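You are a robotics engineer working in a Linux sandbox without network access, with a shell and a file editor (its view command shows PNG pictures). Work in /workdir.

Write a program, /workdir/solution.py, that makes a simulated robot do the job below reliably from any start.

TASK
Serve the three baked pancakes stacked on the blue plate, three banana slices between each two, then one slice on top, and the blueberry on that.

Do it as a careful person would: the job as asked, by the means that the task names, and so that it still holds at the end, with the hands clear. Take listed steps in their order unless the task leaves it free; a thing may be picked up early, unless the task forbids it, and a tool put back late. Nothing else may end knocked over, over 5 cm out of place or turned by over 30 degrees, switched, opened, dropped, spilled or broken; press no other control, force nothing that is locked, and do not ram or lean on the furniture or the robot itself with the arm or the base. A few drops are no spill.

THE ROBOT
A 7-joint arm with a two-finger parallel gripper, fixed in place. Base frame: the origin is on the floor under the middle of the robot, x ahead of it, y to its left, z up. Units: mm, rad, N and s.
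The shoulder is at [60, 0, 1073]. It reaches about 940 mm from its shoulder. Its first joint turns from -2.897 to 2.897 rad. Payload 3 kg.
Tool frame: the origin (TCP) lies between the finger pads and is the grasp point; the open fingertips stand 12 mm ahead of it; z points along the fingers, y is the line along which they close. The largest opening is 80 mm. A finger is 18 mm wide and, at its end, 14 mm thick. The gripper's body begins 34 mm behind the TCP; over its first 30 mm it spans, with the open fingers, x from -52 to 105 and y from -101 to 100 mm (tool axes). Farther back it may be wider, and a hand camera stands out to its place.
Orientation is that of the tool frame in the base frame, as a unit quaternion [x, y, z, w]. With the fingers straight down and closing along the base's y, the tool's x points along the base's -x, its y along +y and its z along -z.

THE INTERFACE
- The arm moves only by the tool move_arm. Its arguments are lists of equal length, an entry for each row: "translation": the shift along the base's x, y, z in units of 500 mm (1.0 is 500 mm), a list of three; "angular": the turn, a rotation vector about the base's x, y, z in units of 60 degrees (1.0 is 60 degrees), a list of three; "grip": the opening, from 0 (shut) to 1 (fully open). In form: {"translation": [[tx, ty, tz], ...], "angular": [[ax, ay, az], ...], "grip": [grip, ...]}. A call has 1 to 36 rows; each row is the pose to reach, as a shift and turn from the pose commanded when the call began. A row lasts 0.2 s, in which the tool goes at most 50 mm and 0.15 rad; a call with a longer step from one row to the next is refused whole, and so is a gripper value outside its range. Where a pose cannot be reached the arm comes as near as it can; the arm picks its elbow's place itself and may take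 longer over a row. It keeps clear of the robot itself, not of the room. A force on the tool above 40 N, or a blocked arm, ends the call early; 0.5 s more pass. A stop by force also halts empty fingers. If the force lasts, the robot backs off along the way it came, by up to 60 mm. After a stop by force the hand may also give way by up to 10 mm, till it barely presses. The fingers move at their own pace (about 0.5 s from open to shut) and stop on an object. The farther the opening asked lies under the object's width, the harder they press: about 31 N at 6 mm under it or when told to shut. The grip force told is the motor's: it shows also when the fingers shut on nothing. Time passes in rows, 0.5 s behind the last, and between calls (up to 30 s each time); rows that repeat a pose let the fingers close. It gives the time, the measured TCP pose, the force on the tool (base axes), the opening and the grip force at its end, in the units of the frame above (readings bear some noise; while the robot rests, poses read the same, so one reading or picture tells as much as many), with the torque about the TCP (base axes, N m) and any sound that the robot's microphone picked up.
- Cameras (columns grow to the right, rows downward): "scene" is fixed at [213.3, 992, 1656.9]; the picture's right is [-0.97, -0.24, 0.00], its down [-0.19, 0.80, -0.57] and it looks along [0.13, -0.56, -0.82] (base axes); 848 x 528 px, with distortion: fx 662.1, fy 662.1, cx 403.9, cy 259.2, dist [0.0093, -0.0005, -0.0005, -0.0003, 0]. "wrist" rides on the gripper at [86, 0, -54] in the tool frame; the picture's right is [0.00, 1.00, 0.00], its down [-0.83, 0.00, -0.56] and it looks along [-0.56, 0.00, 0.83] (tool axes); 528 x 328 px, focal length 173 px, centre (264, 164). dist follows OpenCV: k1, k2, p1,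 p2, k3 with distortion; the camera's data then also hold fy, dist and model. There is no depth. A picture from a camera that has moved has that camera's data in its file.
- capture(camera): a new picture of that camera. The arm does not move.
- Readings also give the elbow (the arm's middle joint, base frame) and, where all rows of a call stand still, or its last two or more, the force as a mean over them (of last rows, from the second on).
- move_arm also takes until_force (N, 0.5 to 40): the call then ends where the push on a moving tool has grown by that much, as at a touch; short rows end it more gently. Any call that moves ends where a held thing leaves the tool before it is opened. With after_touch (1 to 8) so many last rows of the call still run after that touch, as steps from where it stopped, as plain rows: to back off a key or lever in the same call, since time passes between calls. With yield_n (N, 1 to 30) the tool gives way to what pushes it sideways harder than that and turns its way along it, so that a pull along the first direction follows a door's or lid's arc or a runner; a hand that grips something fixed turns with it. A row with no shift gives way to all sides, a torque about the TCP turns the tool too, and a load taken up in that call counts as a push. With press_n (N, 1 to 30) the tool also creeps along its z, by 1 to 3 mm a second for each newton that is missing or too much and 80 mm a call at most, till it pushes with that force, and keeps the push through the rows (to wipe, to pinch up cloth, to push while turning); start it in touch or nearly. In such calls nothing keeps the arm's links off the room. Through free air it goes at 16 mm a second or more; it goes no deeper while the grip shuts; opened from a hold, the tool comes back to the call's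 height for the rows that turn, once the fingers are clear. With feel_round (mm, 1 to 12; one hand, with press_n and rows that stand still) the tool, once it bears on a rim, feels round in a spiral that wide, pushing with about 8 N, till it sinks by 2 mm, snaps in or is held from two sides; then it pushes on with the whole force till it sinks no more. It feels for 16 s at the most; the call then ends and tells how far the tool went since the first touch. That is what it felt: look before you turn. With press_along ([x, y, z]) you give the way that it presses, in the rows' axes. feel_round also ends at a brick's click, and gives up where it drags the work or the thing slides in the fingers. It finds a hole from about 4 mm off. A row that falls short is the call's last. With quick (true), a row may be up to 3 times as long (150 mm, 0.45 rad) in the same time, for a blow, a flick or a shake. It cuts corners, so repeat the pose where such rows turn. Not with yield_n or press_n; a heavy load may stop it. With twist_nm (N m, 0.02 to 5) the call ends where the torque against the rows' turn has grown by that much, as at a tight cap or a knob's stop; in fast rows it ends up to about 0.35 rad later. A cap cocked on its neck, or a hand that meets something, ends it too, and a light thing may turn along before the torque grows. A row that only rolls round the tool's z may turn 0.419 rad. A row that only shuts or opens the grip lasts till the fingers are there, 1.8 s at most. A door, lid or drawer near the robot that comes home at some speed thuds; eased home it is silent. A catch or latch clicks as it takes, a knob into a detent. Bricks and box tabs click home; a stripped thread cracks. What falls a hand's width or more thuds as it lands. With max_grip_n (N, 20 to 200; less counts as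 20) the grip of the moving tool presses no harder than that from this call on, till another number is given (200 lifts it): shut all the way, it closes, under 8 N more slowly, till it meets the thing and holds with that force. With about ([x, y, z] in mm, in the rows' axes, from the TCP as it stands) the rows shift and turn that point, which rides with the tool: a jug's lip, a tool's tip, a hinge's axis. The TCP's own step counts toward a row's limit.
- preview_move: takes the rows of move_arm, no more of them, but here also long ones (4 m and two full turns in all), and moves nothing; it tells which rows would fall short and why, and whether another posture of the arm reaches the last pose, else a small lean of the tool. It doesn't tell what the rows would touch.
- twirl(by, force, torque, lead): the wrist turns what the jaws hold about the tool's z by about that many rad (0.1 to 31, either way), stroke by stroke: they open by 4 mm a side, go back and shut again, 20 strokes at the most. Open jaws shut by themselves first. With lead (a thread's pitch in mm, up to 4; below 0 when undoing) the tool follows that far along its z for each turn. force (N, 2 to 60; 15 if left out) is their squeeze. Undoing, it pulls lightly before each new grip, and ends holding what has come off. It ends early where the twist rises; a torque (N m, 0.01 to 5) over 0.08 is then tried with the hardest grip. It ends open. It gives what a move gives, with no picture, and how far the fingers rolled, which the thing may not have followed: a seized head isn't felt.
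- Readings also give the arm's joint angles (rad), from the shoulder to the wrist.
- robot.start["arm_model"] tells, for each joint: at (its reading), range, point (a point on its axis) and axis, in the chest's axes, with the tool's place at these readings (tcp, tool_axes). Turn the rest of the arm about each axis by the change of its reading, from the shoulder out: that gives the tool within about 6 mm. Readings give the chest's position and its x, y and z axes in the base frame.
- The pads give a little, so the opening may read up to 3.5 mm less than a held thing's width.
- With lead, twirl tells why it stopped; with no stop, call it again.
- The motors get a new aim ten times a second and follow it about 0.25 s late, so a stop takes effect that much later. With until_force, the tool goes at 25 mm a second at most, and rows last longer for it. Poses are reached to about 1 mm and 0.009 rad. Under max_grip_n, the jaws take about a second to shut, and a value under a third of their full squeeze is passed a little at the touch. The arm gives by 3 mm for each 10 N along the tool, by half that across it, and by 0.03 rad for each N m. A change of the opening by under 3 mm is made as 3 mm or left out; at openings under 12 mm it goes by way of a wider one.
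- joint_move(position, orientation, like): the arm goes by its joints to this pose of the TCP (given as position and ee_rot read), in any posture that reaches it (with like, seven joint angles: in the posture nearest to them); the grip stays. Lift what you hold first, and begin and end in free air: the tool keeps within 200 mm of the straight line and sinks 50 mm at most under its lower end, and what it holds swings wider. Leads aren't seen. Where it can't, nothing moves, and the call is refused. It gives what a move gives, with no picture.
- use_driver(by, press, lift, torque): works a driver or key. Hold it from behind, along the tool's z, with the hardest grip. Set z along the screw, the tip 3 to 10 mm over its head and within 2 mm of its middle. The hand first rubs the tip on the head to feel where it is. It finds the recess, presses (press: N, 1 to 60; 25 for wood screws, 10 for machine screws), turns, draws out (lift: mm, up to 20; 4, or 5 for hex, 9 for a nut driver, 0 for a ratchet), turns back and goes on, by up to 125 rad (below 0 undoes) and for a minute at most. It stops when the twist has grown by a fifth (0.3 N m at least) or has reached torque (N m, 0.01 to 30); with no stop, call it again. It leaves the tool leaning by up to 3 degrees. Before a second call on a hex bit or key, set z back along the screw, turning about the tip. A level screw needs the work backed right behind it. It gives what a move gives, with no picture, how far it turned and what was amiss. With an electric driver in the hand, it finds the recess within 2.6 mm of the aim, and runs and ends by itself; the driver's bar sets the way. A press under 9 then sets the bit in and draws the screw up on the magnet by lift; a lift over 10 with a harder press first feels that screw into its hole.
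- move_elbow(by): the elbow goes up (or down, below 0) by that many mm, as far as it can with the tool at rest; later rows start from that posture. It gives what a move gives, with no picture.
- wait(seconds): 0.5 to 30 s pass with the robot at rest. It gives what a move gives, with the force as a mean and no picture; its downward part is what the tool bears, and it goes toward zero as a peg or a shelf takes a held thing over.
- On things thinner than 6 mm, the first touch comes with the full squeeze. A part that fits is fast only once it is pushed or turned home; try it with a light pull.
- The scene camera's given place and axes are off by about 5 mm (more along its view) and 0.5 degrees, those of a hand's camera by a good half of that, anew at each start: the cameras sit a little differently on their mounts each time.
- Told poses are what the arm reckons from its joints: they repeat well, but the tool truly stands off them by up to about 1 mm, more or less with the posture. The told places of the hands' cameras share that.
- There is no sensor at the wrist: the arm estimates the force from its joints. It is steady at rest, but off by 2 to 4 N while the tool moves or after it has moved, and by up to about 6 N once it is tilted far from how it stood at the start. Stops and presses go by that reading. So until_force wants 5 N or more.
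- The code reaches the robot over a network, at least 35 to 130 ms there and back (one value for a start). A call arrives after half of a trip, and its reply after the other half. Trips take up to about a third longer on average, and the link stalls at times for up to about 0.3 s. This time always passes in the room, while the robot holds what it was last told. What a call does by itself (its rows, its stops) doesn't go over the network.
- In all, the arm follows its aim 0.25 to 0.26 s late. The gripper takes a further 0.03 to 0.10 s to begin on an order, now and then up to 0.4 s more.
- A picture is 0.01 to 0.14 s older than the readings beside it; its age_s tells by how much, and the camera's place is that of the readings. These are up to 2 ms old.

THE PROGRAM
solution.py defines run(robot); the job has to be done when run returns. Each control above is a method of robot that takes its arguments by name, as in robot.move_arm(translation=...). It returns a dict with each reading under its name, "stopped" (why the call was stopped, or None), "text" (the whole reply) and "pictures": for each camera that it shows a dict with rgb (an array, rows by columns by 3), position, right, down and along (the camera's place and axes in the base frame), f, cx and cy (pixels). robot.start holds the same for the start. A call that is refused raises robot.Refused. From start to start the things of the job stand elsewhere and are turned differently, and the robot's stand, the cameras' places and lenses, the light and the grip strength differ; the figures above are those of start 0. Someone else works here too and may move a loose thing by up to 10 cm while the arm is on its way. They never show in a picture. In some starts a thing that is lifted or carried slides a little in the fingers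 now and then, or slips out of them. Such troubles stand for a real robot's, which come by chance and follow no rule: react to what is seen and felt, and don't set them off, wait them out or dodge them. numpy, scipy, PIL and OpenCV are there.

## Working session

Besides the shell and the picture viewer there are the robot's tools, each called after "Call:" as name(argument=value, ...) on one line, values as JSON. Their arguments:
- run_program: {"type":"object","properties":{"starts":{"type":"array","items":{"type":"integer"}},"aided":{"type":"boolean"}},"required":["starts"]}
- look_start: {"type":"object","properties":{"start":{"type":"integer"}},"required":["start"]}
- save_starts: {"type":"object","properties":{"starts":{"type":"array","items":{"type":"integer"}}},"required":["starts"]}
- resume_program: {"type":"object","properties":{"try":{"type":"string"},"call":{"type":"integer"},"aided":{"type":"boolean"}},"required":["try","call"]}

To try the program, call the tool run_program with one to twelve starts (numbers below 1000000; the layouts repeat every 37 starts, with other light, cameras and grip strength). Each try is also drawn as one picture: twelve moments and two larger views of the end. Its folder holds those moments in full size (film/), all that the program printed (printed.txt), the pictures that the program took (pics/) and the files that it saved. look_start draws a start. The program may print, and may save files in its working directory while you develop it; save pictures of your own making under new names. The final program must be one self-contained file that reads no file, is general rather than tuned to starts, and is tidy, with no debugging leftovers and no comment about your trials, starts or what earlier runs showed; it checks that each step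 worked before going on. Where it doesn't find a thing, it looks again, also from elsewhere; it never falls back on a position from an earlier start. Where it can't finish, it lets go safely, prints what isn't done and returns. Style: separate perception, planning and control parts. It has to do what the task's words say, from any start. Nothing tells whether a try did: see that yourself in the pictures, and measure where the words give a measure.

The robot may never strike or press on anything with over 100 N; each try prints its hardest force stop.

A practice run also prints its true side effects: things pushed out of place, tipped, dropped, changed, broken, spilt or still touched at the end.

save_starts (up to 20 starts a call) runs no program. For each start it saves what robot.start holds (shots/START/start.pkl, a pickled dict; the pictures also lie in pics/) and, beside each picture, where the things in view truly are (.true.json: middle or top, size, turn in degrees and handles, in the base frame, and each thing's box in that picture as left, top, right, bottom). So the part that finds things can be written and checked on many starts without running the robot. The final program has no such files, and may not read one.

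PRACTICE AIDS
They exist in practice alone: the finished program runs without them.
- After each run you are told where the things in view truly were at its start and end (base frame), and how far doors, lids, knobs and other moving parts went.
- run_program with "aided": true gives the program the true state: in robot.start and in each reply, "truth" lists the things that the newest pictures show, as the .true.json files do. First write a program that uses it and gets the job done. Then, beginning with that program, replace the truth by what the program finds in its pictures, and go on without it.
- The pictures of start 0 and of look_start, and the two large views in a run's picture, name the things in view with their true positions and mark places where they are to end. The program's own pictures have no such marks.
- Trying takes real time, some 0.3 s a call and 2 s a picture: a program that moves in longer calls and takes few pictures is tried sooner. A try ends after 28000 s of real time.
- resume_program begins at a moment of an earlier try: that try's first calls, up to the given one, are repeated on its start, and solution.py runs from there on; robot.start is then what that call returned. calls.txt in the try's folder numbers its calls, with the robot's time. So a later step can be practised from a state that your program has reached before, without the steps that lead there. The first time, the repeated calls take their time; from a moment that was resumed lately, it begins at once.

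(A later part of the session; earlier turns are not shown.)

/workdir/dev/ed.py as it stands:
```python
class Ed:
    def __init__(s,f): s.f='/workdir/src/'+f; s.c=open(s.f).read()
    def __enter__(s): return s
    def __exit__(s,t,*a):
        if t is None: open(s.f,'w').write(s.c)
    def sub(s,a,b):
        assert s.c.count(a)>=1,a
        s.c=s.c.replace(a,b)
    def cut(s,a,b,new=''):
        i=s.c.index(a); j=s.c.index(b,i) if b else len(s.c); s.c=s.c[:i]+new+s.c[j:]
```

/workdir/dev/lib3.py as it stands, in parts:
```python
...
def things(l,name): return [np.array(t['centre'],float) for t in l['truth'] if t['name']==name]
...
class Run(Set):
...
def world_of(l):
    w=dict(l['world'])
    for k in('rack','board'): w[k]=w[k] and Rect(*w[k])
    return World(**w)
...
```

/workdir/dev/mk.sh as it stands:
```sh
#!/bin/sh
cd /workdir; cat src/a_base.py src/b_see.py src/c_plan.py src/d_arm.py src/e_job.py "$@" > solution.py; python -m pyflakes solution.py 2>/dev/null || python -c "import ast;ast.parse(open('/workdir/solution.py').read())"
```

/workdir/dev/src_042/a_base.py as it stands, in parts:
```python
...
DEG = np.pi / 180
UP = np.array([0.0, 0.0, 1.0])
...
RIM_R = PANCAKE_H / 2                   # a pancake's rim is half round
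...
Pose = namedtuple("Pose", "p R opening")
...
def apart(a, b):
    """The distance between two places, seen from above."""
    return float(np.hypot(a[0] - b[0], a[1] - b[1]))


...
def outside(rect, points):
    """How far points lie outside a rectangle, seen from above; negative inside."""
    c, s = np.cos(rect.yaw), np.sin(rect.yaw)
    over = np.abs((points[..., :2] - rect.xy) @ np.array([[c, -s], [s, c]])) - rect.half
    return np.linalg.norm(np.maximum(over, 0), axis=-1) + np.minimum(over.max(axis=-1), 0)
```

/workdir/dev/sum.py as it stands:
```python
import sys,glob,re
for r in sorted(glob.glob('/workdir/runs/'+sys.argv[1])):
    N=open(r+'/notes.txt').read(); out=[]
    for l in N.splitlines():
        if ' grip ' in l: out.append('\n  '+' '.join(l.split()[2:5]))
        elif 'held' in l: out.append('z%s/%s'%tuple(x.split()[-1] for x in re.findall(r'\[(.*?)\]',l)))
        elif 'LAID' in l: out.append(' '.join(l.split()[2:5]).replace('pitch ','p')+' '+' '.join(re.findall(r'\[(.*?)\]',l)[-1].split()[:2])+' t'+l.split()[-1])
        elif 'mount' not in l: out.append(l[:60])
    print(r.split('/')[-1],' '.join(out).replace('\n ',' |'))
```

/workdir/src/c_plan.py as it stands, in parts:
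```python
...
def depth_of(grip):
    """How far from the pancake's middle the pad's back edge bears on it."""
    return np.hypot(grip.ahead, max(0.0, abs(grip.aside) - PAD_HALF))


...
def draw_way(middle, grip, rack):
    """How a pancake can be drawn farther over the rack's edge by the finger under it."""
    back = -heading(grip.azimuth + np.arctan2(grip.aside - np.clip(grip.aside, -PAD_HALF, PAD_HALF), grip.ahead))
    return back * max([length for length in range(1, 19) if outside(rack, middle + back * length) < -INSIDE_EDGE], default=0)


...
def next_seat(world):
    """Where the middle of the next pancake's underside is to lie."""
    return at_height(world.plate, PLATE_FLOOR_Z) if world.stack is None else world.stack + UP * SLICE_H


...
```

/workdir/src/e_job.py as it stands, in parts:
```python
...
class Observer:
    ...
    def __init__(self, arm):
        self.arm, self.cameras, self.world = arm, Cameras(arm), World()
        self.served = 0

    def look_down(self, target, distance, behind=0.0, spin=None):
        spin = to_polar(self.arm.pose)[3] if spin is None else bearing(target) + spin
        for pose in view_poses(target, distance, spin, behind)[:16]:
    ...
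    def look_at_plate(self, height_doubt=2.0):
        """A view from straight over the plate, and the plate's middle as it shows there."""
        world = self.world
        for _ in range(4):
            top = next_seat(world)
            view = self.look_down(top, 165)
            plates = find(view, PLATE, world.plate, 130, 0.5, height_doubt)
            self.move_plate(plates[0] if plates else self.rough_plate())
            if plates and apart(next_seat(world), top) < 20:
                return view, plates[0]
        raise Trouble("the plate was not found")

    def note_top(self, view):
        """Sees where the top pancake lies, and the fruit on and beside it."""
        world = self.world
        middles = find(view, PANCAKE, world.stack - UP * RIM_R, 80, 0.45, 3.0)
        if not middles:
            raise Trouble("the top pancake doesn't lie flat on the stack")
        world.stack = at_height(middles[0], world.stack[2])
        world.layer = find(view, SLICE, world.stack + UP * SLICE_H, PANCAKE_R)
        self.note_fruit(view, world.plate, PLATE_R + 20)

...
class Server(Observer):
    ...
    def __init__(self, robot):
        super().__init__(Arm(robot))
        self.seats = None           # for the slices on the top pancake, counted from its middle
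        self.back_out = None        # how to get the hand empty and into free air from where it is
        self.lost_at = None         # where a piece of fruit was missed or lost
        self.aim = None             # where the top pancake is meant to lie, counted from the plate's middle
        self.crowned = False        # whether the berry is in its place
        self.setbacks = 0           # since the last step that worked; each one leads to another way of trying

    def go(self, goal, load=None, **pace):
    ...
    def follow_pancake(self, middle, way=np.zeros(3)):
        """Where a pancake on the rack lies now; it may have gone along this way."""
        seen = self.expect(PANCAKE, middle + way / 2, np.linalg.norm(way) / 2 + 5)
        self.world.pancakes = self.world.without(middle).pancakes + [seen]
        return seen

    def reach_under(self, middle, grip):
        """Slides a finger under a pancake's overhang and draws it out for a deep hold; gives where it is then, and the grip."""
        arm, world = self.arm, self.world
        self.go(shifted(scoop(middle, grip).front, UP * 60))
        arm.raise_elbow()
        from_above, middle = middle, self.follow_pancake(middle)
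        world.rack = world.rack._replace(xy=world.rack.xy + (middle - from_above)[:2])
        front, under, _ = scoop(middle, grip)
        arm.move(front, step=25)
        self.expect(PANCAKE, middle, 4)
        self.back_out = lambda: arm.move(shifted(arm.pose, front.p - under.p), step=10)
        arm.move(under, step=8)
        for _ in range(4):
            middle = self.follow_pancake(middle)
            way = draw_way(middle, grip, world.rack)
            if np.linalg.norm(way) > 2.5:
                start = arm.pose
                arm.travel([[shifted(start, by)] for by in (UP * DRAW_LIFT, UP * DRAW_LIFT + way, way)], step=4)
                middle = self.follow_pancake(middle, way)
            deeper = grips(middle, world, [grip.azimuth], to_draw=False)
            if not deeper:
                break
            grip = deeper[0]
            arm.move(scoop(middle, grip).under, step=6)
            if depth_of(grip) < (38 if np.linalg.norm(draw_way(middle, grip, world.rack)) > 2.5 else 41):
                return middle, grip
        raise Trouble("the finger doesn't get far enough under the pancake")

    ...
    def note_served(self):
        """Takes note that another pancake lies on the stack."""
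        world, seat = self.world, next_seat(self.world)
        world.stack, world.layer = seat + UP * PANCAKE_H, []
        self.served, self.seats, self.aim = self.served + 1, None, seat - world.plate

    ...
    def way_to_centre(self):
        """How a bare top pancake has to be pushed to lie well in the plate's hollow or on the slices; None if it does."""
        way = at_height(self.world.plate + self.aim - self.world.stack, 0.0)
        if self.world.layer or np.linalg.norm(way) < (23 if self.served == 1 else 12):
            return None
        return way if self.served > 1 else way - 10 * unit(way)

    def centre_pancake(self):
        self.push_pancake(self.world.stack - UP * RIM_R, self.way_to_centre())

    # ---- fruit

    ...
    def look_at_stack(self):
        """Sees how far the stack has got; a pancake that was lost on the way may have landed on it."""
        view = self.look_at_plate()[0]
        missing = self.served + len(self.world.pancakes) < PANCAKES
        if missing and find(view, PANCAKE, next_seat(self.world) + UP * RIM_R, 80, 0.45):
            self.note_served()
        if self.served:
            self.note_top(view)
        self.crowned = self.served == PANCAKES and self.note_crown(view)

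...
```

```bash
cd /workdir && python - <<'E'
import sys; sys.path.insert(0,'dev')
from ed import Ed
with Ed('e_job.py') as e:
    e.sub('80, 0.45, 3.0)\n        if not middles','80, 0.78, 3.0)\n        if not middles')
    e.sub('next_seat(self.world) + UP * RIM_R, 80, 0.45)','next_seat(self.world) + UP * RIM_R, 80, 0.78, 3.0)')
    e.sub('''        self.served = 0

    def look_down(self, target, distance, behind=0.0, spin=None):
        spin =''','''        self.served = 0             # pancakes on the plate
        self.setbacks = 0           # since the last step that worked; each one leads to another way of looking and trying

    def look_down(self, target, distance, behind=0.0, spin=None):
        if spin is None and self.setbacks > 1:
            spin = (130 + 100 * (self.setbacks % 3)) * DEG
        spin =''')
    e.sub('''        self.setbacks = 0           # since the last step that worked; each one leads to another way of trying
''','''        self.pushes_left = 0        # for bringing it there; the plate may slide along instead
''')
    e.sub('''        self.crowned = False        # whether the berry is in its place
        self.pushes_left = 0        # for bringing it there; the plate may slide along instead
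''','''        self.pushes_left = 0        # for bringing it there; the plate may slide along instead
        self.crowned = False        # whether the berry is in its place
''')
    e.sub('self.served, self.seats, self.aim = self.served + 1, None, seat - world.plate','self.served, self.seats, self.aim, self.pushes_left = self.served + 1, None, seat - world.plate, 2')
    e.sub('if self.world.layer or np.linalg.norm(way) <','if self.world.layer or not self.pushes_left or np.linalg.norm(way) <')
    e.sub('''self.world.stack - UP * RIM_R, self.way_to_centre())
''','''self.world.stack - UP * RIM_R, self.way_to_centre())
        self.pushes_left -= 1
''')
E
sh dev/mk.sh dev/spy.py; python -c "print([37*k+l for k,l in zip(range(101,113),[0,2,3,4,5,6,7,8,9,10,11,12])])"
```

```text
[3737, 3776, 3814, 3852, 3890, 3928, 3966, 4004, 4042, 4080, 4118, 4156]
```

Call:
run_program(starts=[3737,3776,3814,3852,3890,3928,3966,4004,4042,4080,4118,4156], aided=true)

```text
start 3737: the program ran to its end; ended at 370 s after 287 calls; force stops 0; side effects: none; picture: runs/046_start3737/film.png
truly, at the start (base frame, mm): baked pancake middle [189.0, 703.0, 821.0], turned -43.0 degrees; baked pancake middle [268.0, 629.0, 821.0], turned 27.0 degrees; baked pancake middle [358.0, 715.0, 821.0], turned 97.0 degrees; banana slice middle [630.0, 414.0, 779.0], turned -71.0 degrees; banana slice middle [652.0, 351.0, 779.0], turned -40.0 degrees; banana slice middle [673.0, 289.0, 779.0], turned -9.0 degrees; banana slice middle [697.0, 436.0, 779.0], turned 22.0 degrees; banana slice middle [718.0, 374.0, 779.0], turned 53.0 degrees; banana slice middle [739.0, 311.0, 779.0], turned 84.0 degrees; banana slice middle [793.0, 364.0, 779.0], turned 115.0 degrees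; blueberry middle [771.0, 429.0, 778.0], turned -71.0 degrees; blue plate middle [491.0, 566.0, 770.0], turned -28.0 degrees
truly, at the end (base frame, mm): baked pancake middle [496.0, 557.0, 826.0], turned -107.0 degrees; baked pancake middle [493.0, 561.0, 799.0], turned -31.0 degrees; baked pancake middle [490.0, 565.0, 772.0], turned 86.0 degrees; banana slice middle [521.0, 552.0, 786.0], turned -56.0 degrees; banana slice middle [523.0, 544.0, 813.0], turned 74.0 degrees; banana slice middle [496.0, 557.0, 840.0], turned 127.0 degrees; blueberry middle [496.0, 555.0, 854.0], turned -81.0 degrees; blue plate middle [491.0, 566.0, 770.0], turned -28.0 degrees; pancake rack middle [279.0, 720.0, 787.0], turned -43.0 degrees; fruit board middle [718.0, 373.0, 766.0], turned -71.0 degrees
Done: three pancakes, three slices between each two, and a slice and the berry on top.

start 3776: the program ran to its end; ended at 363 s after 273 calls; force stops 0; side effects: none; picture: runs/046_start3776/film.png
truly, at the start (base frame, mm): baked pancake middle [99.0, 699.0, 821.0], turned -43.0 degrees; baked pancake middle [179.0, 625.0, 821.0], turned 27.0 degrees; baked pancake middle [269.0, 711.0, 821.0], turned 97.0 degrees; banana slice middle [460.0, 353.0, 779.0], turned -40.0 degrees; banana slice middle [510.0, 311.0, 779.0], turned -9.0 degrees; banana slice middle [561.0, 268.0, 779.0], turned 22.0 degrees; banana slice middle [505.0, 407.0, 779.0], turned 53.0 degrees; banana slice middle [556.0, 364.0, 779.0], turned 84.0 degrees; banana slice middle [606.0, 321.0, 779.0], turned 115.0 degrees; banana slice middle [625.0, 394.0, 779.0], turned 146.0 degrees; blueberry middle [573.0, 438.0, 778.0], turned -40.0 degrees; blue plate middle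 [386.0, 576.0, 770.0], turned -52.0 degrees; fruit board middle [556.0, 364.0, 766.0], turned -40.0 degrees
truly, at the end (base frame, mm): baked pancake middle [383.0, 574.0, 826.0], turned -103.0 degrees; baked pancake middle [385.0, 575.0, 799.0], turned 3.0 degrees; baked pancake middle [386.0, 576.0, 772.0], turned 95.0 degrees; banana slice middle [417.0, 564.0, 813.0], turned 104.0 degrees; banana slice middle [384.0, 574.0, 840.0], turned 174.0 degrees; banana slice middle [418.0, 582.0, 786.0], turned 67.0 degrees; banana slice middle [383.0, 606.0, 813.0], turned 173.0 degrees; blueberry middle [385.0, 573.0, 854.0], turned -20.0 degrees; blue plate middle [387.0, 576.0, 770.0], turned -51.0 degrees; pancake rack middle [189.0, 716.0, 787.0], turned -43.0 degrees; fruit board middle [556.0, 364.0, 766.0], turned -40.0 degrees
Done: three pancakes, three slices between each two, and a slice and the berry on top.

start 3814: the program ran to its end; ended at 343 s after 272 calls; force stops 0; side effects: none; picture: runs/046_start3814/film.png
truly, at the start (base frame, mm): baked pancake middle [118.0, 555.0, 821.0], turned -64.0 degrees; baked pancake middle [164.0, 458.0, 821.0], turned 6.0 degrees; baked pancake middle [280.0, 504.0, 821.0], turned 76.0 degrees; banana slice middle [600.0, 247.0, 779.0], turned -47.0 degrees; banana slice middle [645.0, 199.0, 779.0], turned -16.0 degrees; banana slice middle [690.0, 151.0, 779.0], turned 15.0 degrees; banana slice middle [652.0, 295.0, 779.0], turned 46.0 degrees; banana slice middle [697.0, 247.0, 779.0], turned 77.0 degrees; banana slice middle [742.0, 199.0, 779.0], turned 108.0 degrees; banana slice middle [769.0, 269.0, 779.0], turned 139.0 degrees; blueberry middle [722.0, 319.0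, 778.0], turned -47.0 degrees; blue plate middle [455.0, 356.0, 770.0], turned -129.0 degrees; pancake rack middle [208.0, 538.0, 787.0], turned -64.0 degrees
truly, at the end (base frame, mm): baked pancake middle [456.0, 355.0, 826.0], turned -137.0 degrees; baked pancake middle [456.0, 355.0, 799.0], turned -81.0 degrees; baked pancake middle [455.0, 356.0, 772.0], turned 107.0 degrees; banana slice middle [473.0, 328.0, 786.0], turned -63.0 degrees; banana slice middle [479.0, 332.0, 813.0], turned -26.0 degrees; banana slice middle [456.0, 354.0, 840.0], turned 134.0 degrees; blueberry middle [457.0, 354.0, 854.0], turned -30.0 degrees; blue plate middle [455.0, 356.0, 770.0], turned -129.0 degrees; pancake rack middle [208.0, 538.0, 787.0], turned -64.0 degrees; fruit board middle [697.0, 247.0, 766.0], turned -47.0 degrees
Done: three pancakes, three slices between each two, and a slice and the berry on top.

start 3852: the program ran to its end; ended at 368 s after 274 calls; force stops 0; side effects: none; picture: runs/046_start3852/film.png
truly, at the start (base frame, mm): baked pancake middle [155.0, 781.0, 821.0], turned -46.0 degrees; baked pancake middle [230.0, 704.0, 821.0], turned 24.0 degrees; baked pancake middle [325.0, 784.0, 821.0], turned 94.0 degrees; banana slice middle [510.0, 335.0, 779.0], turned -55.0 degrees; banana slice middle [548.0, 281.0, 779.0], turned -24.0 degrees; banana slice middle [586.0, 227.0, 779.0], turned 7.0 degrees; banana slice middle [568.0, 375.0, 779.0], turned 38.0 degrees; banana slice middle [606.0, 321.0, 779.0], turned 69.0 degrees; banana slice middle [644.0, 267.0, 779.0], turned 100.0 degrees; banana slice middle [680.0, 334.0, 779.0], turned 131.0 degrees; blueberry middle [641.0, 389.0, 778.0],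 turned -55.0 degrees; blue plate middle [434.0, 563.0, 770.0], turned -48.0 degrees; fruit board middle [606.0, 321.0, 766.0], turned -55.0 degrees
truly, at the end (base frame, mm): baked pancake middle [438.0, 563.0, 826.0], turned -114.0 degrees; baked pancake middle [436.0, 563.0, 799.0], turned -36.0 degrees; baked pancake middle [434.0, 563.0, 772.0], turned 107.0 degrees; banana slice middle [466.0, 550.0, 813.0], turned 89.0 degrees; banana slice middle [438.0, 564.0, 840.0], turned 145.0 degrees; banana slice middle [466.0, 550.0, 786.0], turned 55.0 degrees; blueberry middle [438.0, 565.0, 854.0], turned -34.0 degrees; blue plate middle [434.0, 563.0, 770.0], turned -48.0 degrees; pancake rack middle [246.0, 794.0, 787.0], turned -46.0 degrees; fruit board middle [606.0, 321.0, 766.0], turned -55.0 degrees
Done: three pancakes, three slices between each two, and a slice and the berry on top.

start 3890: the program ran to its end; ended at 365 s after 277 calls; force stops 0; side effects: none; picture: runs/046_start3890/film.png
truly, at the start (base frame, mm): baked pancake middle [69.0, 670.0, 821.0], turned -31.0 degrees; baked pancake middle [161.0, 614.0, 821.0], turned 39.0 degrees; baked pancake middle [232.0, 716.0, 821.0], turned 109.0 degrees; banana slice middle [558.0, 413.0, 779.0], turned -64.0 degrees; banana slice middle [587.0, 354.0, 779.0], turned -33.0 degrees; banana slice middle [616.0, 295.0, 779.0], turned -2.0 degrees; banana slice middle [621.0, 444.0, 779.0], turned 29.0 degrees; banana slice middle [650.0, 385.0, 779.0], turned 60.0 degrees; banana slice middle [679.0, 326.0, 779.0], turned 91.0 degrees; banana slice middle [725.0, 385.0, 779.0], turned 122.0 degrees; blueberry middle [695.0, 446.0, 778.0], turned -64.0 degrees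; blue plate middle [329.0, 527.0, 770.0], turned -145.0 degrees; fruit board middle [650.0, 385.0, 766.0], turned -64.0 degrees
truly, at the end (base frame, mm): baked pancake middle [331.0, 526.0, 826.0], turned -115.0 degrees; baked pancake middle [330.0, 527.0, 799.0], turned 5.0 degrees; baked pancake middle [328.0, 527.0, 772.0], turned 128.0 degrees; banana slice middle [360.0, 528.0, 786.0], turned -44.0 degrees; banana slice middle [336.0, 557.0, 813.0], turned 33.0 degrees; banana slice middle [311.0, 553.0, 786.0], turned 52.0 degrees; banana slice middle [331.0, 526.0, 840.0], turned 155.0 degrees; blueberry middle [331.0, 524.0, 854.0], turned -35.0 degrees; blue plate middle [329.0, 527.0, 770.0], turned -145.0 degrees; pancake rack middle [154.0, 705.0, 787.0], turned -31.0 degrees; fruit board middle [650.0, 385.0, 766.0], turned -64.0 degrees
Done: three pancakes, three slices between each two, and a slice and the berry on top.

start 3928: the program ran to its end; ended at 372 s after 276 calls; force stops 0; side effects: none; picture: runs/046_start3928/film.png
truly, at the start (base frame, mm): baked pancake middle [-1.0, 663.0, 821.0], turned -31.0 degrees; baked pancake middle [92.0, 607.0, 821.0], turned 39.0 degrees; baked pancake middle [163.0, 709.0, 821.0], turned 109.0 degrees; banana slice middle [382.0, 321.0, 779.0], turned -46.0 degrees; banana slice middle [427.0, 273.0, 779.0], turned -15.0 degrees; banana slice middle [473.0, 225.0, 779.0], turned 16.0 degrees; banana slice middle [432.0, 369.0, 779.0], turned 47.0 degrees; banana slice middle [478.0, 321.0, 779.0], turned 78.0 degrees; banana slice middle [523.0, 274.0, 779.0], turned 109.0 degrees; banana slice middle [550.0, 344.0, 779.0], turned 140.0 degrees; blueberry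 middle [503.0, 394.0, 778.0], turned -46.0 degrees; blue plate middle [335.0, 580.0, 770.0], turned -53.0 degrees; fruit board middle [478.0, 321.0, 766.0], turned -46.0 degrees
truly, at the end (base frame, mm): baked pancake middle [335.0, 578.0, 826.0], turned -107.0 degrees; baked pancake middle [334.0, 580.0, 799.0], turned -30.0 degrees; baked pancake middle [333.0, 581.0, 772.0], turned 119.0 degrees; banana slice middle [332.0, 613.0, 786.0], turned 50.0 degrees; banana slice middle [363.0, 566.0, 813.0], turned 85.0 degrees; banana slice middle [334.0, 578.0, 840.0], turned 141.0 degrees; banana slice middle [362.0, 567.0, 786.0], turned 138.0 degrees; banana slice middle [335.0, 612.0, 813.0], turned 171.0 degrees; blueberry middle [335.0, 578.0, 854.0], turned -24.0 degrees; blue plate middle [335.0, 580.0, 770.0], turned -53.0 degrees; pancake rack middle [84.0, 698.0, 787.0], turned -31.0 degrees; fruit board middle [478.0, 321.0, 766.0], turned -46.0 degrees
Done: three pancakes, three slices between each two, and a slice and the berry on top.

start 3966: the program ran to its end; ended at 350 s after 273 calls; force stops 0; side effects: none; picture: runs/046_start3966/film.png
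truly, at the start (base frame, mm): baked pancake middle [166.0, 749.0, 821.0], turned -37.0 degrees; baked pancake middle [252.0, 684.0, 821.0], turned 33.0 degrees; baked pancake middle [334.0, 778.0, 821.0], turned 103.0 degrees; banana slice middle [583.0, 409.0, 779.0], turned -58.0 degrees; banana slice middle [618.0, 353.0, 779.0], turned -27.0 degrees; banana slice middle [653.0, 297.0, 779.0], turned 4.0 degrees; banana slice middle [642.0, 446.0, 779.0], turned 35.0 degrees; banana slice middle [677.0, 390.0, 779.0], turned 66.0 degrees; banana slice middle [712.0, 334.0, 779.0], turned 97.0 degrees; banana slice middle [752.0, 398.0, 779.0], turned 128.0 degrees; blueberry middle [716.0, 456.0, 778.0], turned -58.0 degrees; blue plate middle [421.0, 538.0, 770.0], turned -54.0 degrees; fruit board middle [677.0, 390.0, 766.0], turned -58.0 degrees
truly, at the end (base frame, mm): baked pancake middle [421.0, 538.0, 826.0], turned -114.0 degrees; baked pancake middle [421.0, 538.0, 799.0], turned -26.0 degrees; baked pancake middle [420.0, 538.0, 772.0], turned 129.0 degrees; banana slice middle [420.0, 539.0, 840.0], turned 140.0 degrees; blueberry middle [420.0, 538.0, 854.0], turned -37.0 degrees; blue plate middle [421.0, 538.0, 770.0], turned -54.0 degrees; pancake rack middle [255.0, 777.0, 787.0], turned -37.0 degrees; fruit board middle [677.0, 390.0, 766.0], turned -58.0 degrees
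Done: three pancakes, three slices between each two, and a slice and the berry on top.

start 4004: the program ran to its end; ended at 371 s after 282 calls; force stops 0; side effects: none; picture: runs/046_start4004/film.png
truly, at the start (base frame, mm): baked pancake middle [189.0, 687.0, 821.0], turned -50.0 degrees; baked pancake middle [258.0, 605.0, 821.0], turned 20.0 degrees; baked pancake middle [358.0, 679.0, 821.0], turned 90.0 degrees; banana slice middle [638.0, 440.0, 779.0], turned -60.0 degrees; banana slice middle [671.0, 383.0, 779.0], turned -29.0 degrees; banana slice middle [704.0, 326.0, 779.0], turned 2.0 degrees; banana slice middle [698.0, 476.0, 779.0], turned 33.0 degrees; banana slice middle [731.0, 419.0, 779.0], turned 64.0 degrees; banana slice middle [765.0, 362.0, 779.0], turned 95.0 degrees; banana slice middle [807.0, 425.0, 779.0], turned 126.0 degrees; blueberry middle [772.0, 483.0, 778.0], turned -60.0 degrees; blue plate middle [488.0, 566.0, 770.0], turned -50.0 degrees; pancake rack middle [280.0, 694.0, 787.0], turned -50.0 degrees
truly, at the end (base frame, mm): baked pancake middle [486.0, 567.0, 826.0], turned -114.0 degrees; baked pancake middle [485.0, 568.0, 799.0], turned -15.0 degrees; baked pancake middle [486.0, 568.0, 772.0], turned 84.0 degrees; banana slice middle [519.0, 567.0, 786.0], turned -46.0 degrees; banana slice middle [513.0, 554.0, 813.0], turned 83.0 degrees; banana slice middle [484.0, 567.0, 840.0], turned 135.0 degrees; blueberry middle [484.0, 566.0, 854.0], turned -72.0 degrees; blue plate middle [488.0, 566.0, 770.0], turned -50.0 degrees; pancake rack middle [280.0, 694.0, 787.0], turned -50.0 degrees; fruit board middle [731.0, 419.0, 766.0], turned -60.0 degrees
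Done: three pancakes, three slices between each two, and a slice and the berry on top.

start 4042: the program ran to its end; ended at 360 s after 274 calls; force stops 0; side effects: none; picture: runs/046_start4042/film.png
truly, at the start (base frame, mm): baked pancake middle [218.0, 835.0, 821.0], turned -50.0 degrees; baked pancake middle [288.0, 752.0, 821.0], turned 20.0 degrees; baked pancake middle [388.0, 827.0, 821.0], turned 90.0 degrees; banana slice middle [500.0, 428.0, 779.0], turned -65.0 degrees; banana slice middle [528.0, 368.0, 779.0], turned -34.0 degrees; banana slice middle [555.0, 308.0, 779.0], turned -3.0 degrees; banana slice middle [564.0, 457.0, 779.0], turned 28.0 degrees; banana slice middle [591.0, 397.0, 779.0], turned 59.0 degrees; banana slice middle [619.0, 337.0, 779.0], turned 90.0 degrees; banana slice middle [667.0, 395.0, 779.0], turned 121.0 degrees; blueberry middle [639.0, 457.0, 778.0], turned -65.0 degrees; blue plate middle [406.0, 582.0, 770.0], turned -47.0 degrees
truly, at the end (base frame, mm): baked pancake middle [405.0, 583.0, 826.0], turned -111.0 degrees; baked pancake middle [408.0, 582.0, 799.0], turned -33.0 degrees; baked pancake middle [408.0, 580.0, 772.0], turned 129.0 degrees; banana slice middle [439.0, 569.0, 786.0], turned -53.0 degrees; banana slice middle [437.0, 571.0, 813.0], turned 79.0 degrees; banana slice middle [406.0, 584.0, 840.0], turned 117.0 degrees; blueberry middle [405.0, 586.0, 854.0], turned -42.0 degrees; blue plate middle [406.0, 582.0, 770.0], turned -47.0 degrees; pancake rack middle [310.0, 841.0, 787.0], turned -50.0 degrees; fruit board middle [591.0, 397.0, 766.0], turned -65.0 degrees
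Done: three pancakes, three slices between each two, and a slice and the berry on top.

start 4080: the program ran to its end; ended at 352 s after 272 calls; force stops 0; side effects: none; picture: runs/046_start4080/film.png
truly, at the start (base frame, mm): baked pancake middle [60.0, 829.0, 821.0], turned -38.0 degrees; baked pancake middle [146.0, 764.0, 821.0], turned 32.0 degrees; baked pancake middle [228.0, 857.0, 821.0], turned 102.0 degrees; banana slice middle [511.0, 493.0, 779.0], turned -72.0 degrees; banana slice middle [532.0, 430.0, 779.0], turned -41.0 degrees; banana slice middle [552.0, 367.0, 779.0], turned -10.0 degrees; banana slice middle [578.0, 515.0, 779.0], turned 21.0 degrees; banana slice middle [598.0, 452.0, 779.0], turned 52.0 degrees; banana slice middle [619.0, 389.0, 779.0], turned 83.0 degrees; banana slice middle [673.0, 442.0, 779.0], turned 114.0 degrees; blueberry middle [652.0, 506.0, 778.0], turned -72.0 degrees; blue plate middle [416.0, 710.0, 770.0], turned -24.0 degrees
truly, at the end (base frame, mm): baked pancake middle [413.0, 712.0, 826.0], turned -100.0 degrees; baked pancake middle [414.0, 711.0, 799.0], turned -17.0 degrees; baked pancake middle [415.0, 710.0, 772.0], turned 109.0 degrees; banana slice middle [413.0, 713.0, 840.0], turned 112.0 degrees; blueberry middle [414.0, 714.0, 854.0], turned -49.0 degrees; blue plate middle [416.0, 710.0, 770.0], turned -24.0 degrees; pancake rack middle [148.0, 855.0, 787.0], turned -38.0 degrees; fruit board middle [598.0, 452.0, 766.0], turned -72.0 degrees
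Done: three pancakes, three slices between each two, and a slice and the berry on top.

start 4118: the program ran to its end; ended at 369 s after 274 calls; force stops 0; side effects: none; picture: runs/046_start4118/film.png
truly, at the start (base frame, mm): baked pancake middle [308.0, 698.0, 821.0], turned -34.0 degrees; baked pancake middle [398.0, 638.0, 821.0], turned 36.0 degrees; baked pancake middle [474.0, 737.0, 821.0], turned 106.0 degrees; banana slice middle [605.0, 196.0, 779.0], turned -20.0 degrees; banana slice middle [667.0, 173.0, 779.0], turned 11.0 degrees; banana slice middle [729.0, 150.0, 779.0], turned 42.0 degrees; banana slice middle [629.0, 262.0, 779.0], turned 73.0 degrees; banana slice middle [691.0, 239.0, 779.0], turned 104.0 degrees; banana slice middle [753.0, 216.0, 779.0], turned 135.0 degrees; banana slice middle [746.0, 291.0, 779.0], turned 166.0 degrees; blueberry middle [682.0, 315.0, 778.0], turned -20.0 degrees; blue plate middle [479.0, 440.0, 770.0], turned -49.0 degrees; fruit board middle [691.0, 239.0, 766.0], turned -20.0 degrees
truly, at the end (base frame, mm): baked pancake middle [482.0, 438.0, 826.0], turned -106.0 degrees; baked pancake middle [484.0, 437.0, 799.0], turned -26.0 degrees; baked pancake middle [481.0, 438.0, 772.0], turned 154.0 degrees; banana slice middle [492.0, 468.0, 786.0], turned 82.0 degrees; banana slice middle [493.0, 468.0, 813.0], turned 42.0 degrees; banana slice middle [482.0, 438.0, 840.0], turned 75.0 degrees; banana slice middle [452.0, 428.0, 786.0], turned 40.0 degrees; banana slice middle [453.0, 426.0, 813.0], turned 166.0 degrees; blueberry middle [482.0, 438.0, 854.0], turned -1.0 degrees; blue plate middle [479.0, 440.0, 770.0], turned -49.0 degrees; pancake rack middle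 [394.0, 729.0, 787.0], turned -34.0 degrees; fruit board middle [691.0, 239.0, 766.0], turned -20.0 degrees
Done: three pancakes, three slices between each two, and a slice and the berry on top.

start 4156: the program ran to its end; ended at 353 s after 275 calls; force stops 0; side effects: none; picture: runs/046_start4156/film.png
truly, at the start (base frame, mm): baked pancake middle [170.0, 644.0, 821.0], turned -18.0 degrees; baked pancake middle [273.0, 610.0, 821.0], turned 52.0 degrees; baked pancake middle [319.0, 725.0, 821.0], turned 122.0 degrees; banana slice middle [576.0, 336.0, 779.0], turned -56.0 degrees; banana slice middle [613.0, 282.0, 779.0], turned -25.0 degrees; banana slice middle [650.0, 227.0, 779.0], turned 6.0 degrees; banana slice middle [634.0, 376.0, 779.0], turned 37.0 degrees; banana slice middle [671.0, 321.0, 779.0], turned 68.0 degrees; banana slice middle [708.0, 267.0, 779.0], turned 99.0 degrees; banana slice middle [746.0, 332.0, 779.0], turned 130.0 degrees; blueberry middle [707.0, 388.0, 778.0], turned -56.0 degrees; blue plate middle [515.0, 548.0, 770.0], turned -48.0 degrees; fruit board middle [671.0, 321.0, 766.0], turned -56.0 degrees
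truly, at the end (base frame, mm): baked pancake middle [515.0, 546.0, 799.0], turned -84.0 degrees; baked pancake middle [514.0, 546.0, 772.0], turned 66.0 degrees; baked pancake middle [517.0, 543.0, 826.0], turned 102.0 degrees; banana slice middle [516.0, 578.0, 786.0], turned -37.0 degrees; banana slice middle [495.0, 571.0, 813.0], turned 0.0 degrees; banana slice middle [517.0, 543.0, 840.0], turned 35.0 degrees; banana slice middle [546.0, 554.0, 813.0], turned 125.0 degrees; blueberry middle [517.0, 543.0, 854.0], turned -37.0 degrees; blue plate middle [515.0, 548.0, 770.0], turned -48.0 degrees; pancake rack middle [245.0, 697.0, 787.0], turned -18.0 degrees; fruit board middle [671.0, 321.0, 766.0], turned -56.0 degrees
Done: three pancakes, three slices between each two, and a slice and the berry on top.
```

```bash
cd /workdir; python dev/sum.py '046*'; cat dev/t16.py
```

```text
046_start3737  | p41 D81 a34/0 z30.4/32.4 D80 p48 0.8 0.7 t0  | p21 D-41 a34/9 z30.1/32. D-79 p35 3.7 -0.3 t0  | p21 D-41 a34/3 z30./31.6 D-78 p33 4.1 -1.7 t0
046_start3776  | p39 D71 a34/0 z29.8/32. D80 p47 1.1 0.8 t0  | p21 D-46 a34/9 z27.6/28.2 D-50 p37 -2.5 -0.9 t0  | p21 D-46 a34/6 z28.1/28. D-81 p33 -3. -1.6 t0
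046_start3814  | p41 D56 a34/0 z30.2/32.5 D110 p46 1.4 0.3 t0  | p21 D-51 a34/0 z28.9/30.3 D-101 p37 0.6 -0.6 t0  | p21 D-61 a34/0 z30.5/29.8 D-90 p33 0. -1.4 t0
046_start3852  | p41 D56 a34/0 z31.5/31.8 D80 p47 0.3 0.2 t0  | p21 D-41 a34/0 z28.4/29.4 D-81 p37 1.9 -0.4 t0  | p21 D-41 a34/0 z30.2/29.2 D-81 p33 1.5 -0.3 t0
046_start3890  | p41 D81 a36/-6 z37./40.1 D110 p45 2. -0.9 t0  | p21 D-45 a34/9 z31.6/32.7 D-58 p36 1. 1. t0  | p21 D-46 a34/6 z31.4/32.4 D-99 p33 0.3 -0.3 t0
046_start3928  | p41 D76 a34/0 z31.6/33.9 D100 p46 2.9 -0.9 t0  | p21 D-46 a34/3 z30.8/31. D-90 p36 1.2 -0.5 t0  | p21 D-46 a34/6 z31./30.6 D-91 p33 1.6 -1. t0
046_start3966  | p35 D61 a34/6 z30.2/29.3 D100 p47 1.2 1.3 t0  | p21 D-41 a34/9 z29.4/29.5 D-79 p36 0.2 -0.8 t0  | p21 D-41 a34/9 z29.5/28.3 D-90 p33 -0.1 -1.2 t0
046_start4004  | p35 D76 a34/-3 z28.6/31.6 D80 p48 3.8 0. t0  | p21 D-46 a34/9 z30./30.3 D-61 p35 -1.6 0.2 t0  | p21 D-41 a34/0 z30.4/29.7 D-80 p33 0.6 -0.7 t0
046_start4042  | p41 D36 a34/6 z32./32.1 D80 p47 -3.7 0.8 t0  | p21 D-41 a34/6 z27.1/28.7 D-80 p37 -0.1 0.6 t0  | p21 D-41 a34/0 z28.7/29. D-81 p33 -2.6 -1.1 t0
046_start4080  | p41 D46 a34/0 z31.4/30.6 D70 p46 -0.5 0.4 t0  | p21 D-40 a34/3 z29.7/31.3 D-70 p36 -0.3 0.6 t0  | p21 D-35 a34/0 z30.5/29.4 D-71 p33 -1. -0.4 t0
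046_start4118  | p21 D36 a34/15 z32.3/32.1 D100 p46 -1.9 0.4 t0  | p21 D-45 a38/9 z31.4/31.9 D-92 p35 0.4 0.9 t0  | p21 D-40 a34/9 z29./28.6 D-89 p33 -2.2 -1.3 t0
046_start4156  | p21 D45 a35/-12 z30.7/32.5 D80 p46 0.2 2.4 t0  | p21 D-45 a36/9 z30.9/31.9 D-80 p35 0.2 0.2 t0  | p35 D81 a34/0 z30.8/30.6 D79 p33 -2.8 1.4 t0
from lib3 import *
for r in sorted(sum([glob.glob('/workdir/runs/'+a) for a in sys.argv[1:]],[])):
    if not os.path.exists(r+'/log.pkl'): continue
    L=pickle.load(open(r+'/log.pkl','rb')); prev=None; out=[]
    for l in L:
        held='carry' in l['tag'] or l['tag'].startswith('take_pancake')
        p=Pose(*l['pose'])
        if not held or p.opening>35 or l['cam']!='wrist': prev=None; continue
        name='baked pancake' if p.opening<14.5 or 'pancake' in l['tag'] else 'blueberry' if p.opening<20 else 'banana slice'
        T=things(l,name)
        if not T: continue
        c=min(T,key=lambda c:np.linalg.norm(c-p.p)); h=p.R.T@(c-p.p)
        if prev is not None and np.linalg.norm(h-prev)>2.0 and p.opening!=18: out.append('%s t%d %s'%(name[:8],l['t'],h-prev))
        prev=h
    print(r[-11:],*out)
```

View /workdir/runs/046_start3737/film.png

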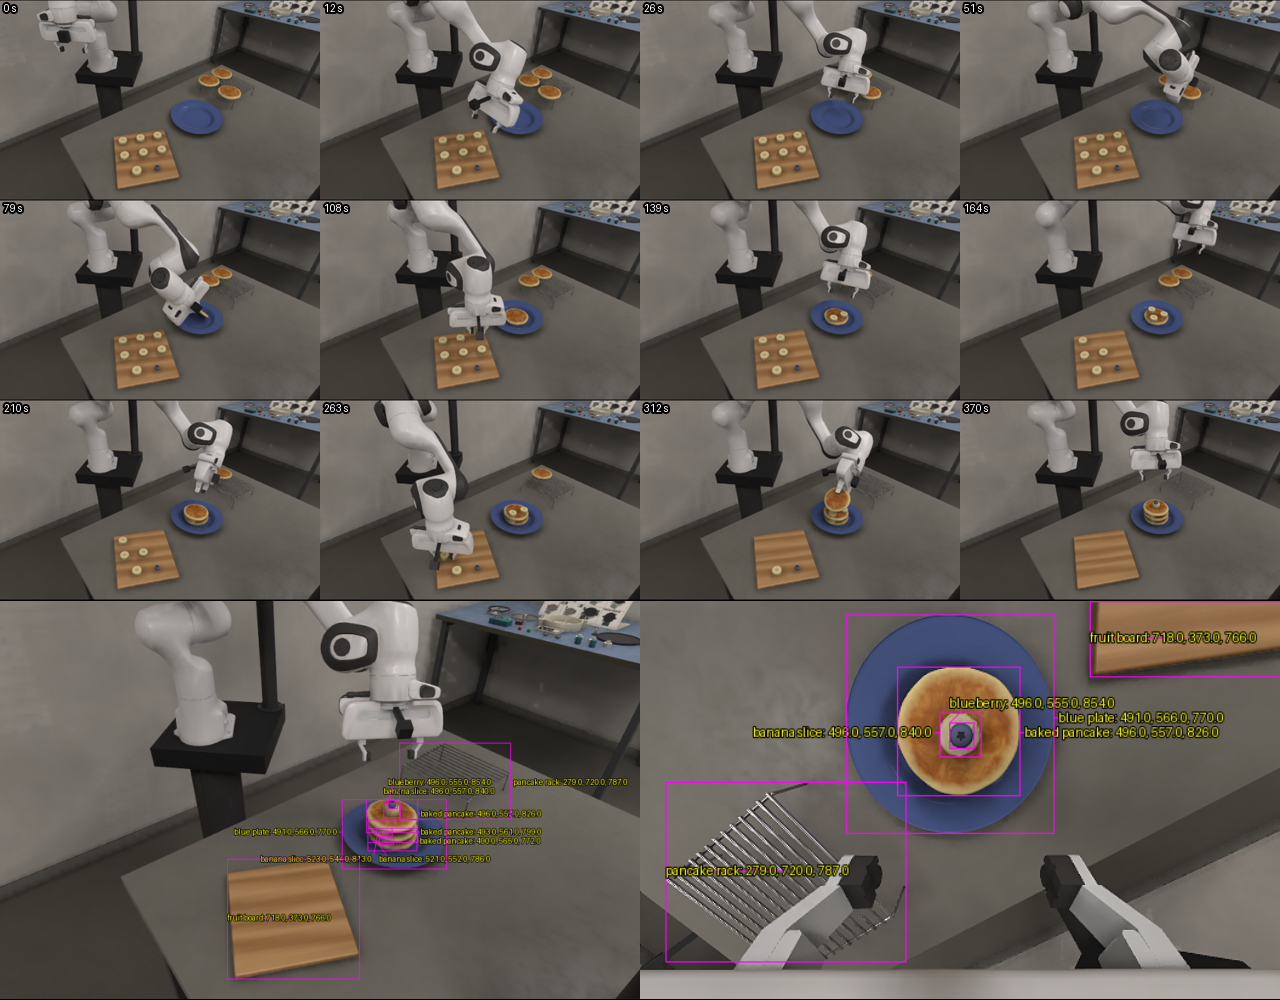

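```bash
cd /workdir/dev && cp -r ../src src_046; python t16.py '046*'; cat ../runs/046_start3890/notes.txt; cat ../runs/046_start3890/closes.txt; echo; cat ../runs/046_start3737/closes.txt
```

```text
6_start3737 baked pa t69 [0.2 2.4 1.5]
6_start3776 baked pa t61 [-0.7  2.5  1.2]
6_start3814
6_start3852 baked pa t65 [-0.4  2.5  0.8] baked pa t304 [-0.4 -2.2  0.6]
6_start3890 baked pa t62 [1.2 1.4 3.1] baked pa t181 [-0.2 -2.1  1.8] baked pa t298 [ 0.4 -1.2  1.8] blueberr t357 [ 0.  -0.2  3.2]
6_start3928
6_start3966 baked pa t62 [-0.1  2.   0.5] baked pa t179 [ 0.8 -1.6  1.6] baked pa t290 [ 1.2 -2.1  1. ]
6_start4004 baked pa t73 [-0.   2.5  1.7] baked pa t306 [ 1.  -2.5  1. ]
6_start4042 baked pa t67 [0.2 2.7 1.4] baked pa t184 [ 0.5 -2.3  0.3] baked pa t301 [ 0.6 -1.6  1.2]
6_start4080 baked pa t65 [-0.2  2.4  0.3] baked pa t177 [ 0.4 -3.1  1.3] baked pa t289 [-0.4 -2.   0.7]
6_start4118 baked pa t62 [-0.1  2.5  2.2] baked pa t304 [ 0.4 -2.4  0.2]
6_start4156 baked pa t59 [0.4 1.9 0.9] baked pa t292 [-0.2  2.5  0.4]
mount [ 1.1 -1.   3.5] [ 0.2  0.1 -0. ] slices 7 berry True err [ 0.8 -0.8]
t53 grip p41 D81 a36/-6 gap4.5 err [ 1.  -2.5 -0. ]
   held [-4.7 -2.6 37. ] true [-6.5 -0.6 40.1] w 12.6
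   LAID 1 D110 pitch 45 hold [-4.  -2.4 36.3] seen [1.1 0.1 0. ] true [ 2.  -0.9  0. ] 0
t173 grip p21 D-45 a34/9 gap4.5 err [ 1.8 -2.8 -0. ]
   held [-10.3   1.4  31.6] true [-12.8   1.8  32.7] w 12.7
   LAID 2 D-58 pitch 36 hold [-10.6   1.5  31.6] seen [2.1 0.1 0. ] true [1. 1. 0.] 0
t291 grip p21 D-46 a34/6 gap4.5 err [ 2.5 -1.2 -0. ]
   held [-7.2  2.5 31.4] true [-8.6  2.  32.4] w 13.3
   LAID 3 D-99 pitch 33 hold [-7.5  2.6 31.4] seen [1.3 0.2 0. ] true [ 0.3 -0.3  0. ] 0
12.6/0.5 30.2/0.8 30.3/0.3 30.0/1.2 12.7/1.1 30.2/0.8 30.0/0.3 30.2/0.9 13.3/0.3 29.9/1.1 16.5/1.8
12.8/0.7 30.1/1.2 30.4/1.1 30.6/0.5 13.3/0.0 30.8/1.0 30.1/0.5 30.6/0.6 13.3/0.8 30.6/0.5 16.8/4.0
```

```bash
cd /workdir/dev && cat > t18.py <<'E'
from lib3 import *
np.set_printoptions(precision=1,suppress=True,linewidth=200)
S=Run(sys.argv[1]); t0,t1=float(sys.argv[2]),float(sys.argv[3])
for l,d in S.D:
    if t0<=l['t']<=t1:
        p=Pose(*l['pose']); w=world_of(l); T=things(l,'baked pancake'); c=min(T,key=lambda c:np.linalg.norm(c-p.p))
        m=min(w.pancakes,key=lambda m:apart(m,c)) if w.pancakes else c
        R=[t for t in l['truth'] if t['name']=='pancake rack']
        print('%.1f'%l['t'],l['tag'][:40],'true',c,'thought',m,'in tool',p.R.T@(c-p.p),'out %.1f'%outside(w.rack,m),w.rack.xy,R and R[0]['centre'],'w',p.opening)
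E
python t18.py 046_start3890 38 72
```

```text
44.4 expect/follow_pancake/reach_under/serve_ true [232. 716. 821.] thought [234.  715.1 821. ] in tool [ -6.1 -23.7  92.5] out -26.2 [155.4 704.5] [154.0, 705.0, 787.0] w 80.0
46.0 expect/reach_under/serve_pancake/work true [232. 716. 821.] thought [233.7 714.1 821. ] in tool [-6.9 22.7 52.4] out -26.2 [155.  703.6] [154.0, 705.0, 787.0] w 80.0
48.1 expect/follow_pancake/reach_under/serve_ true [232. 716. 821.] thought [233.7 714.1 821. ] in tool [-6.6 -4.  22.9] out -26.2 [155.  703.6] [154.0, 705.0, 787.0] w 80.0
51.4 expect/follow_pancake/reach_under/serve_ true [240. 713. 821.] thought [233.3 713.1 821. ] in tool [-7.5  0.5 27.9] out -26.0 [155.  703.6] [154.0, 705.0, 787.0] w 80.0
59.0 take_pancake/_take2/serve_pancake/work true [225. 720. 844.] thought [241.  710.5 821. ] in tool [-7.7 -2.  37. ] out -18.1 [155.  703.6] [154.0, 705.0, 787.0] w 18.5
62.2 take_pancake/_take2/serve_pancake/work true [221. 720. 878.] thought [162.8 613.1 821. ] in tool [-6.5 -0.6 40.1] out -23.6 [155.  703.6] [154.0, 705.0, 787.0] w 12.6
66.2 carry/lay_pancake/serve_pancake/work true [323. 527. 879.] thought [162.8 613.1 821. ] in tool [-6.6 -1.2 39.5] out -23.6 [155.  703.6] [154.0, 705.0, 787.0] w 12.6
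69.0 carry/lay_pancake/serve_pancake/work true [324. 528. 819.] thought [162.8 613.1 821. ] in tool [-6.9 -1.7 39. ] out -23.6 [155.  703.6] [154.0, 705.0, 787.0] w 12.6
```

```bash
cd /workdir && python - <<'E'
import sys; sys.path.insert(0,'dev')
from ed import Ed
with Ed('e_job.py') as e:
    e.sub('''        for _ in range(4):
            middle = self.follow_pancake(middle)
''','''        for draws_left in (3, 2, 1, 0):
            middle = self.follow_pancake(middle)
''')
    e.sub('''            if depth_of(grip) < (38 if np.linalg.norm(draw_way(middle, grip, world.rack)) > 2.5 else 41):
''','''            can_draw = draws_left and np.linalg.norm(draw_way(middle, grip, world.rack)) > 2.5
            if depth_of(grip) < (35 if can_draw else 41):
''')
E
sh dev/mk.sh dev/spy.py; python -c "print([37*k+l for k,l in zip(range(201,213),[1,13,14,15,16,17,18,19,20,21,22,23])])"
```

```text
[7438, 7487, 7525, 7563, 7601, 7639, 7677, 7715, 7753, 7791, 7829, 7867]
```

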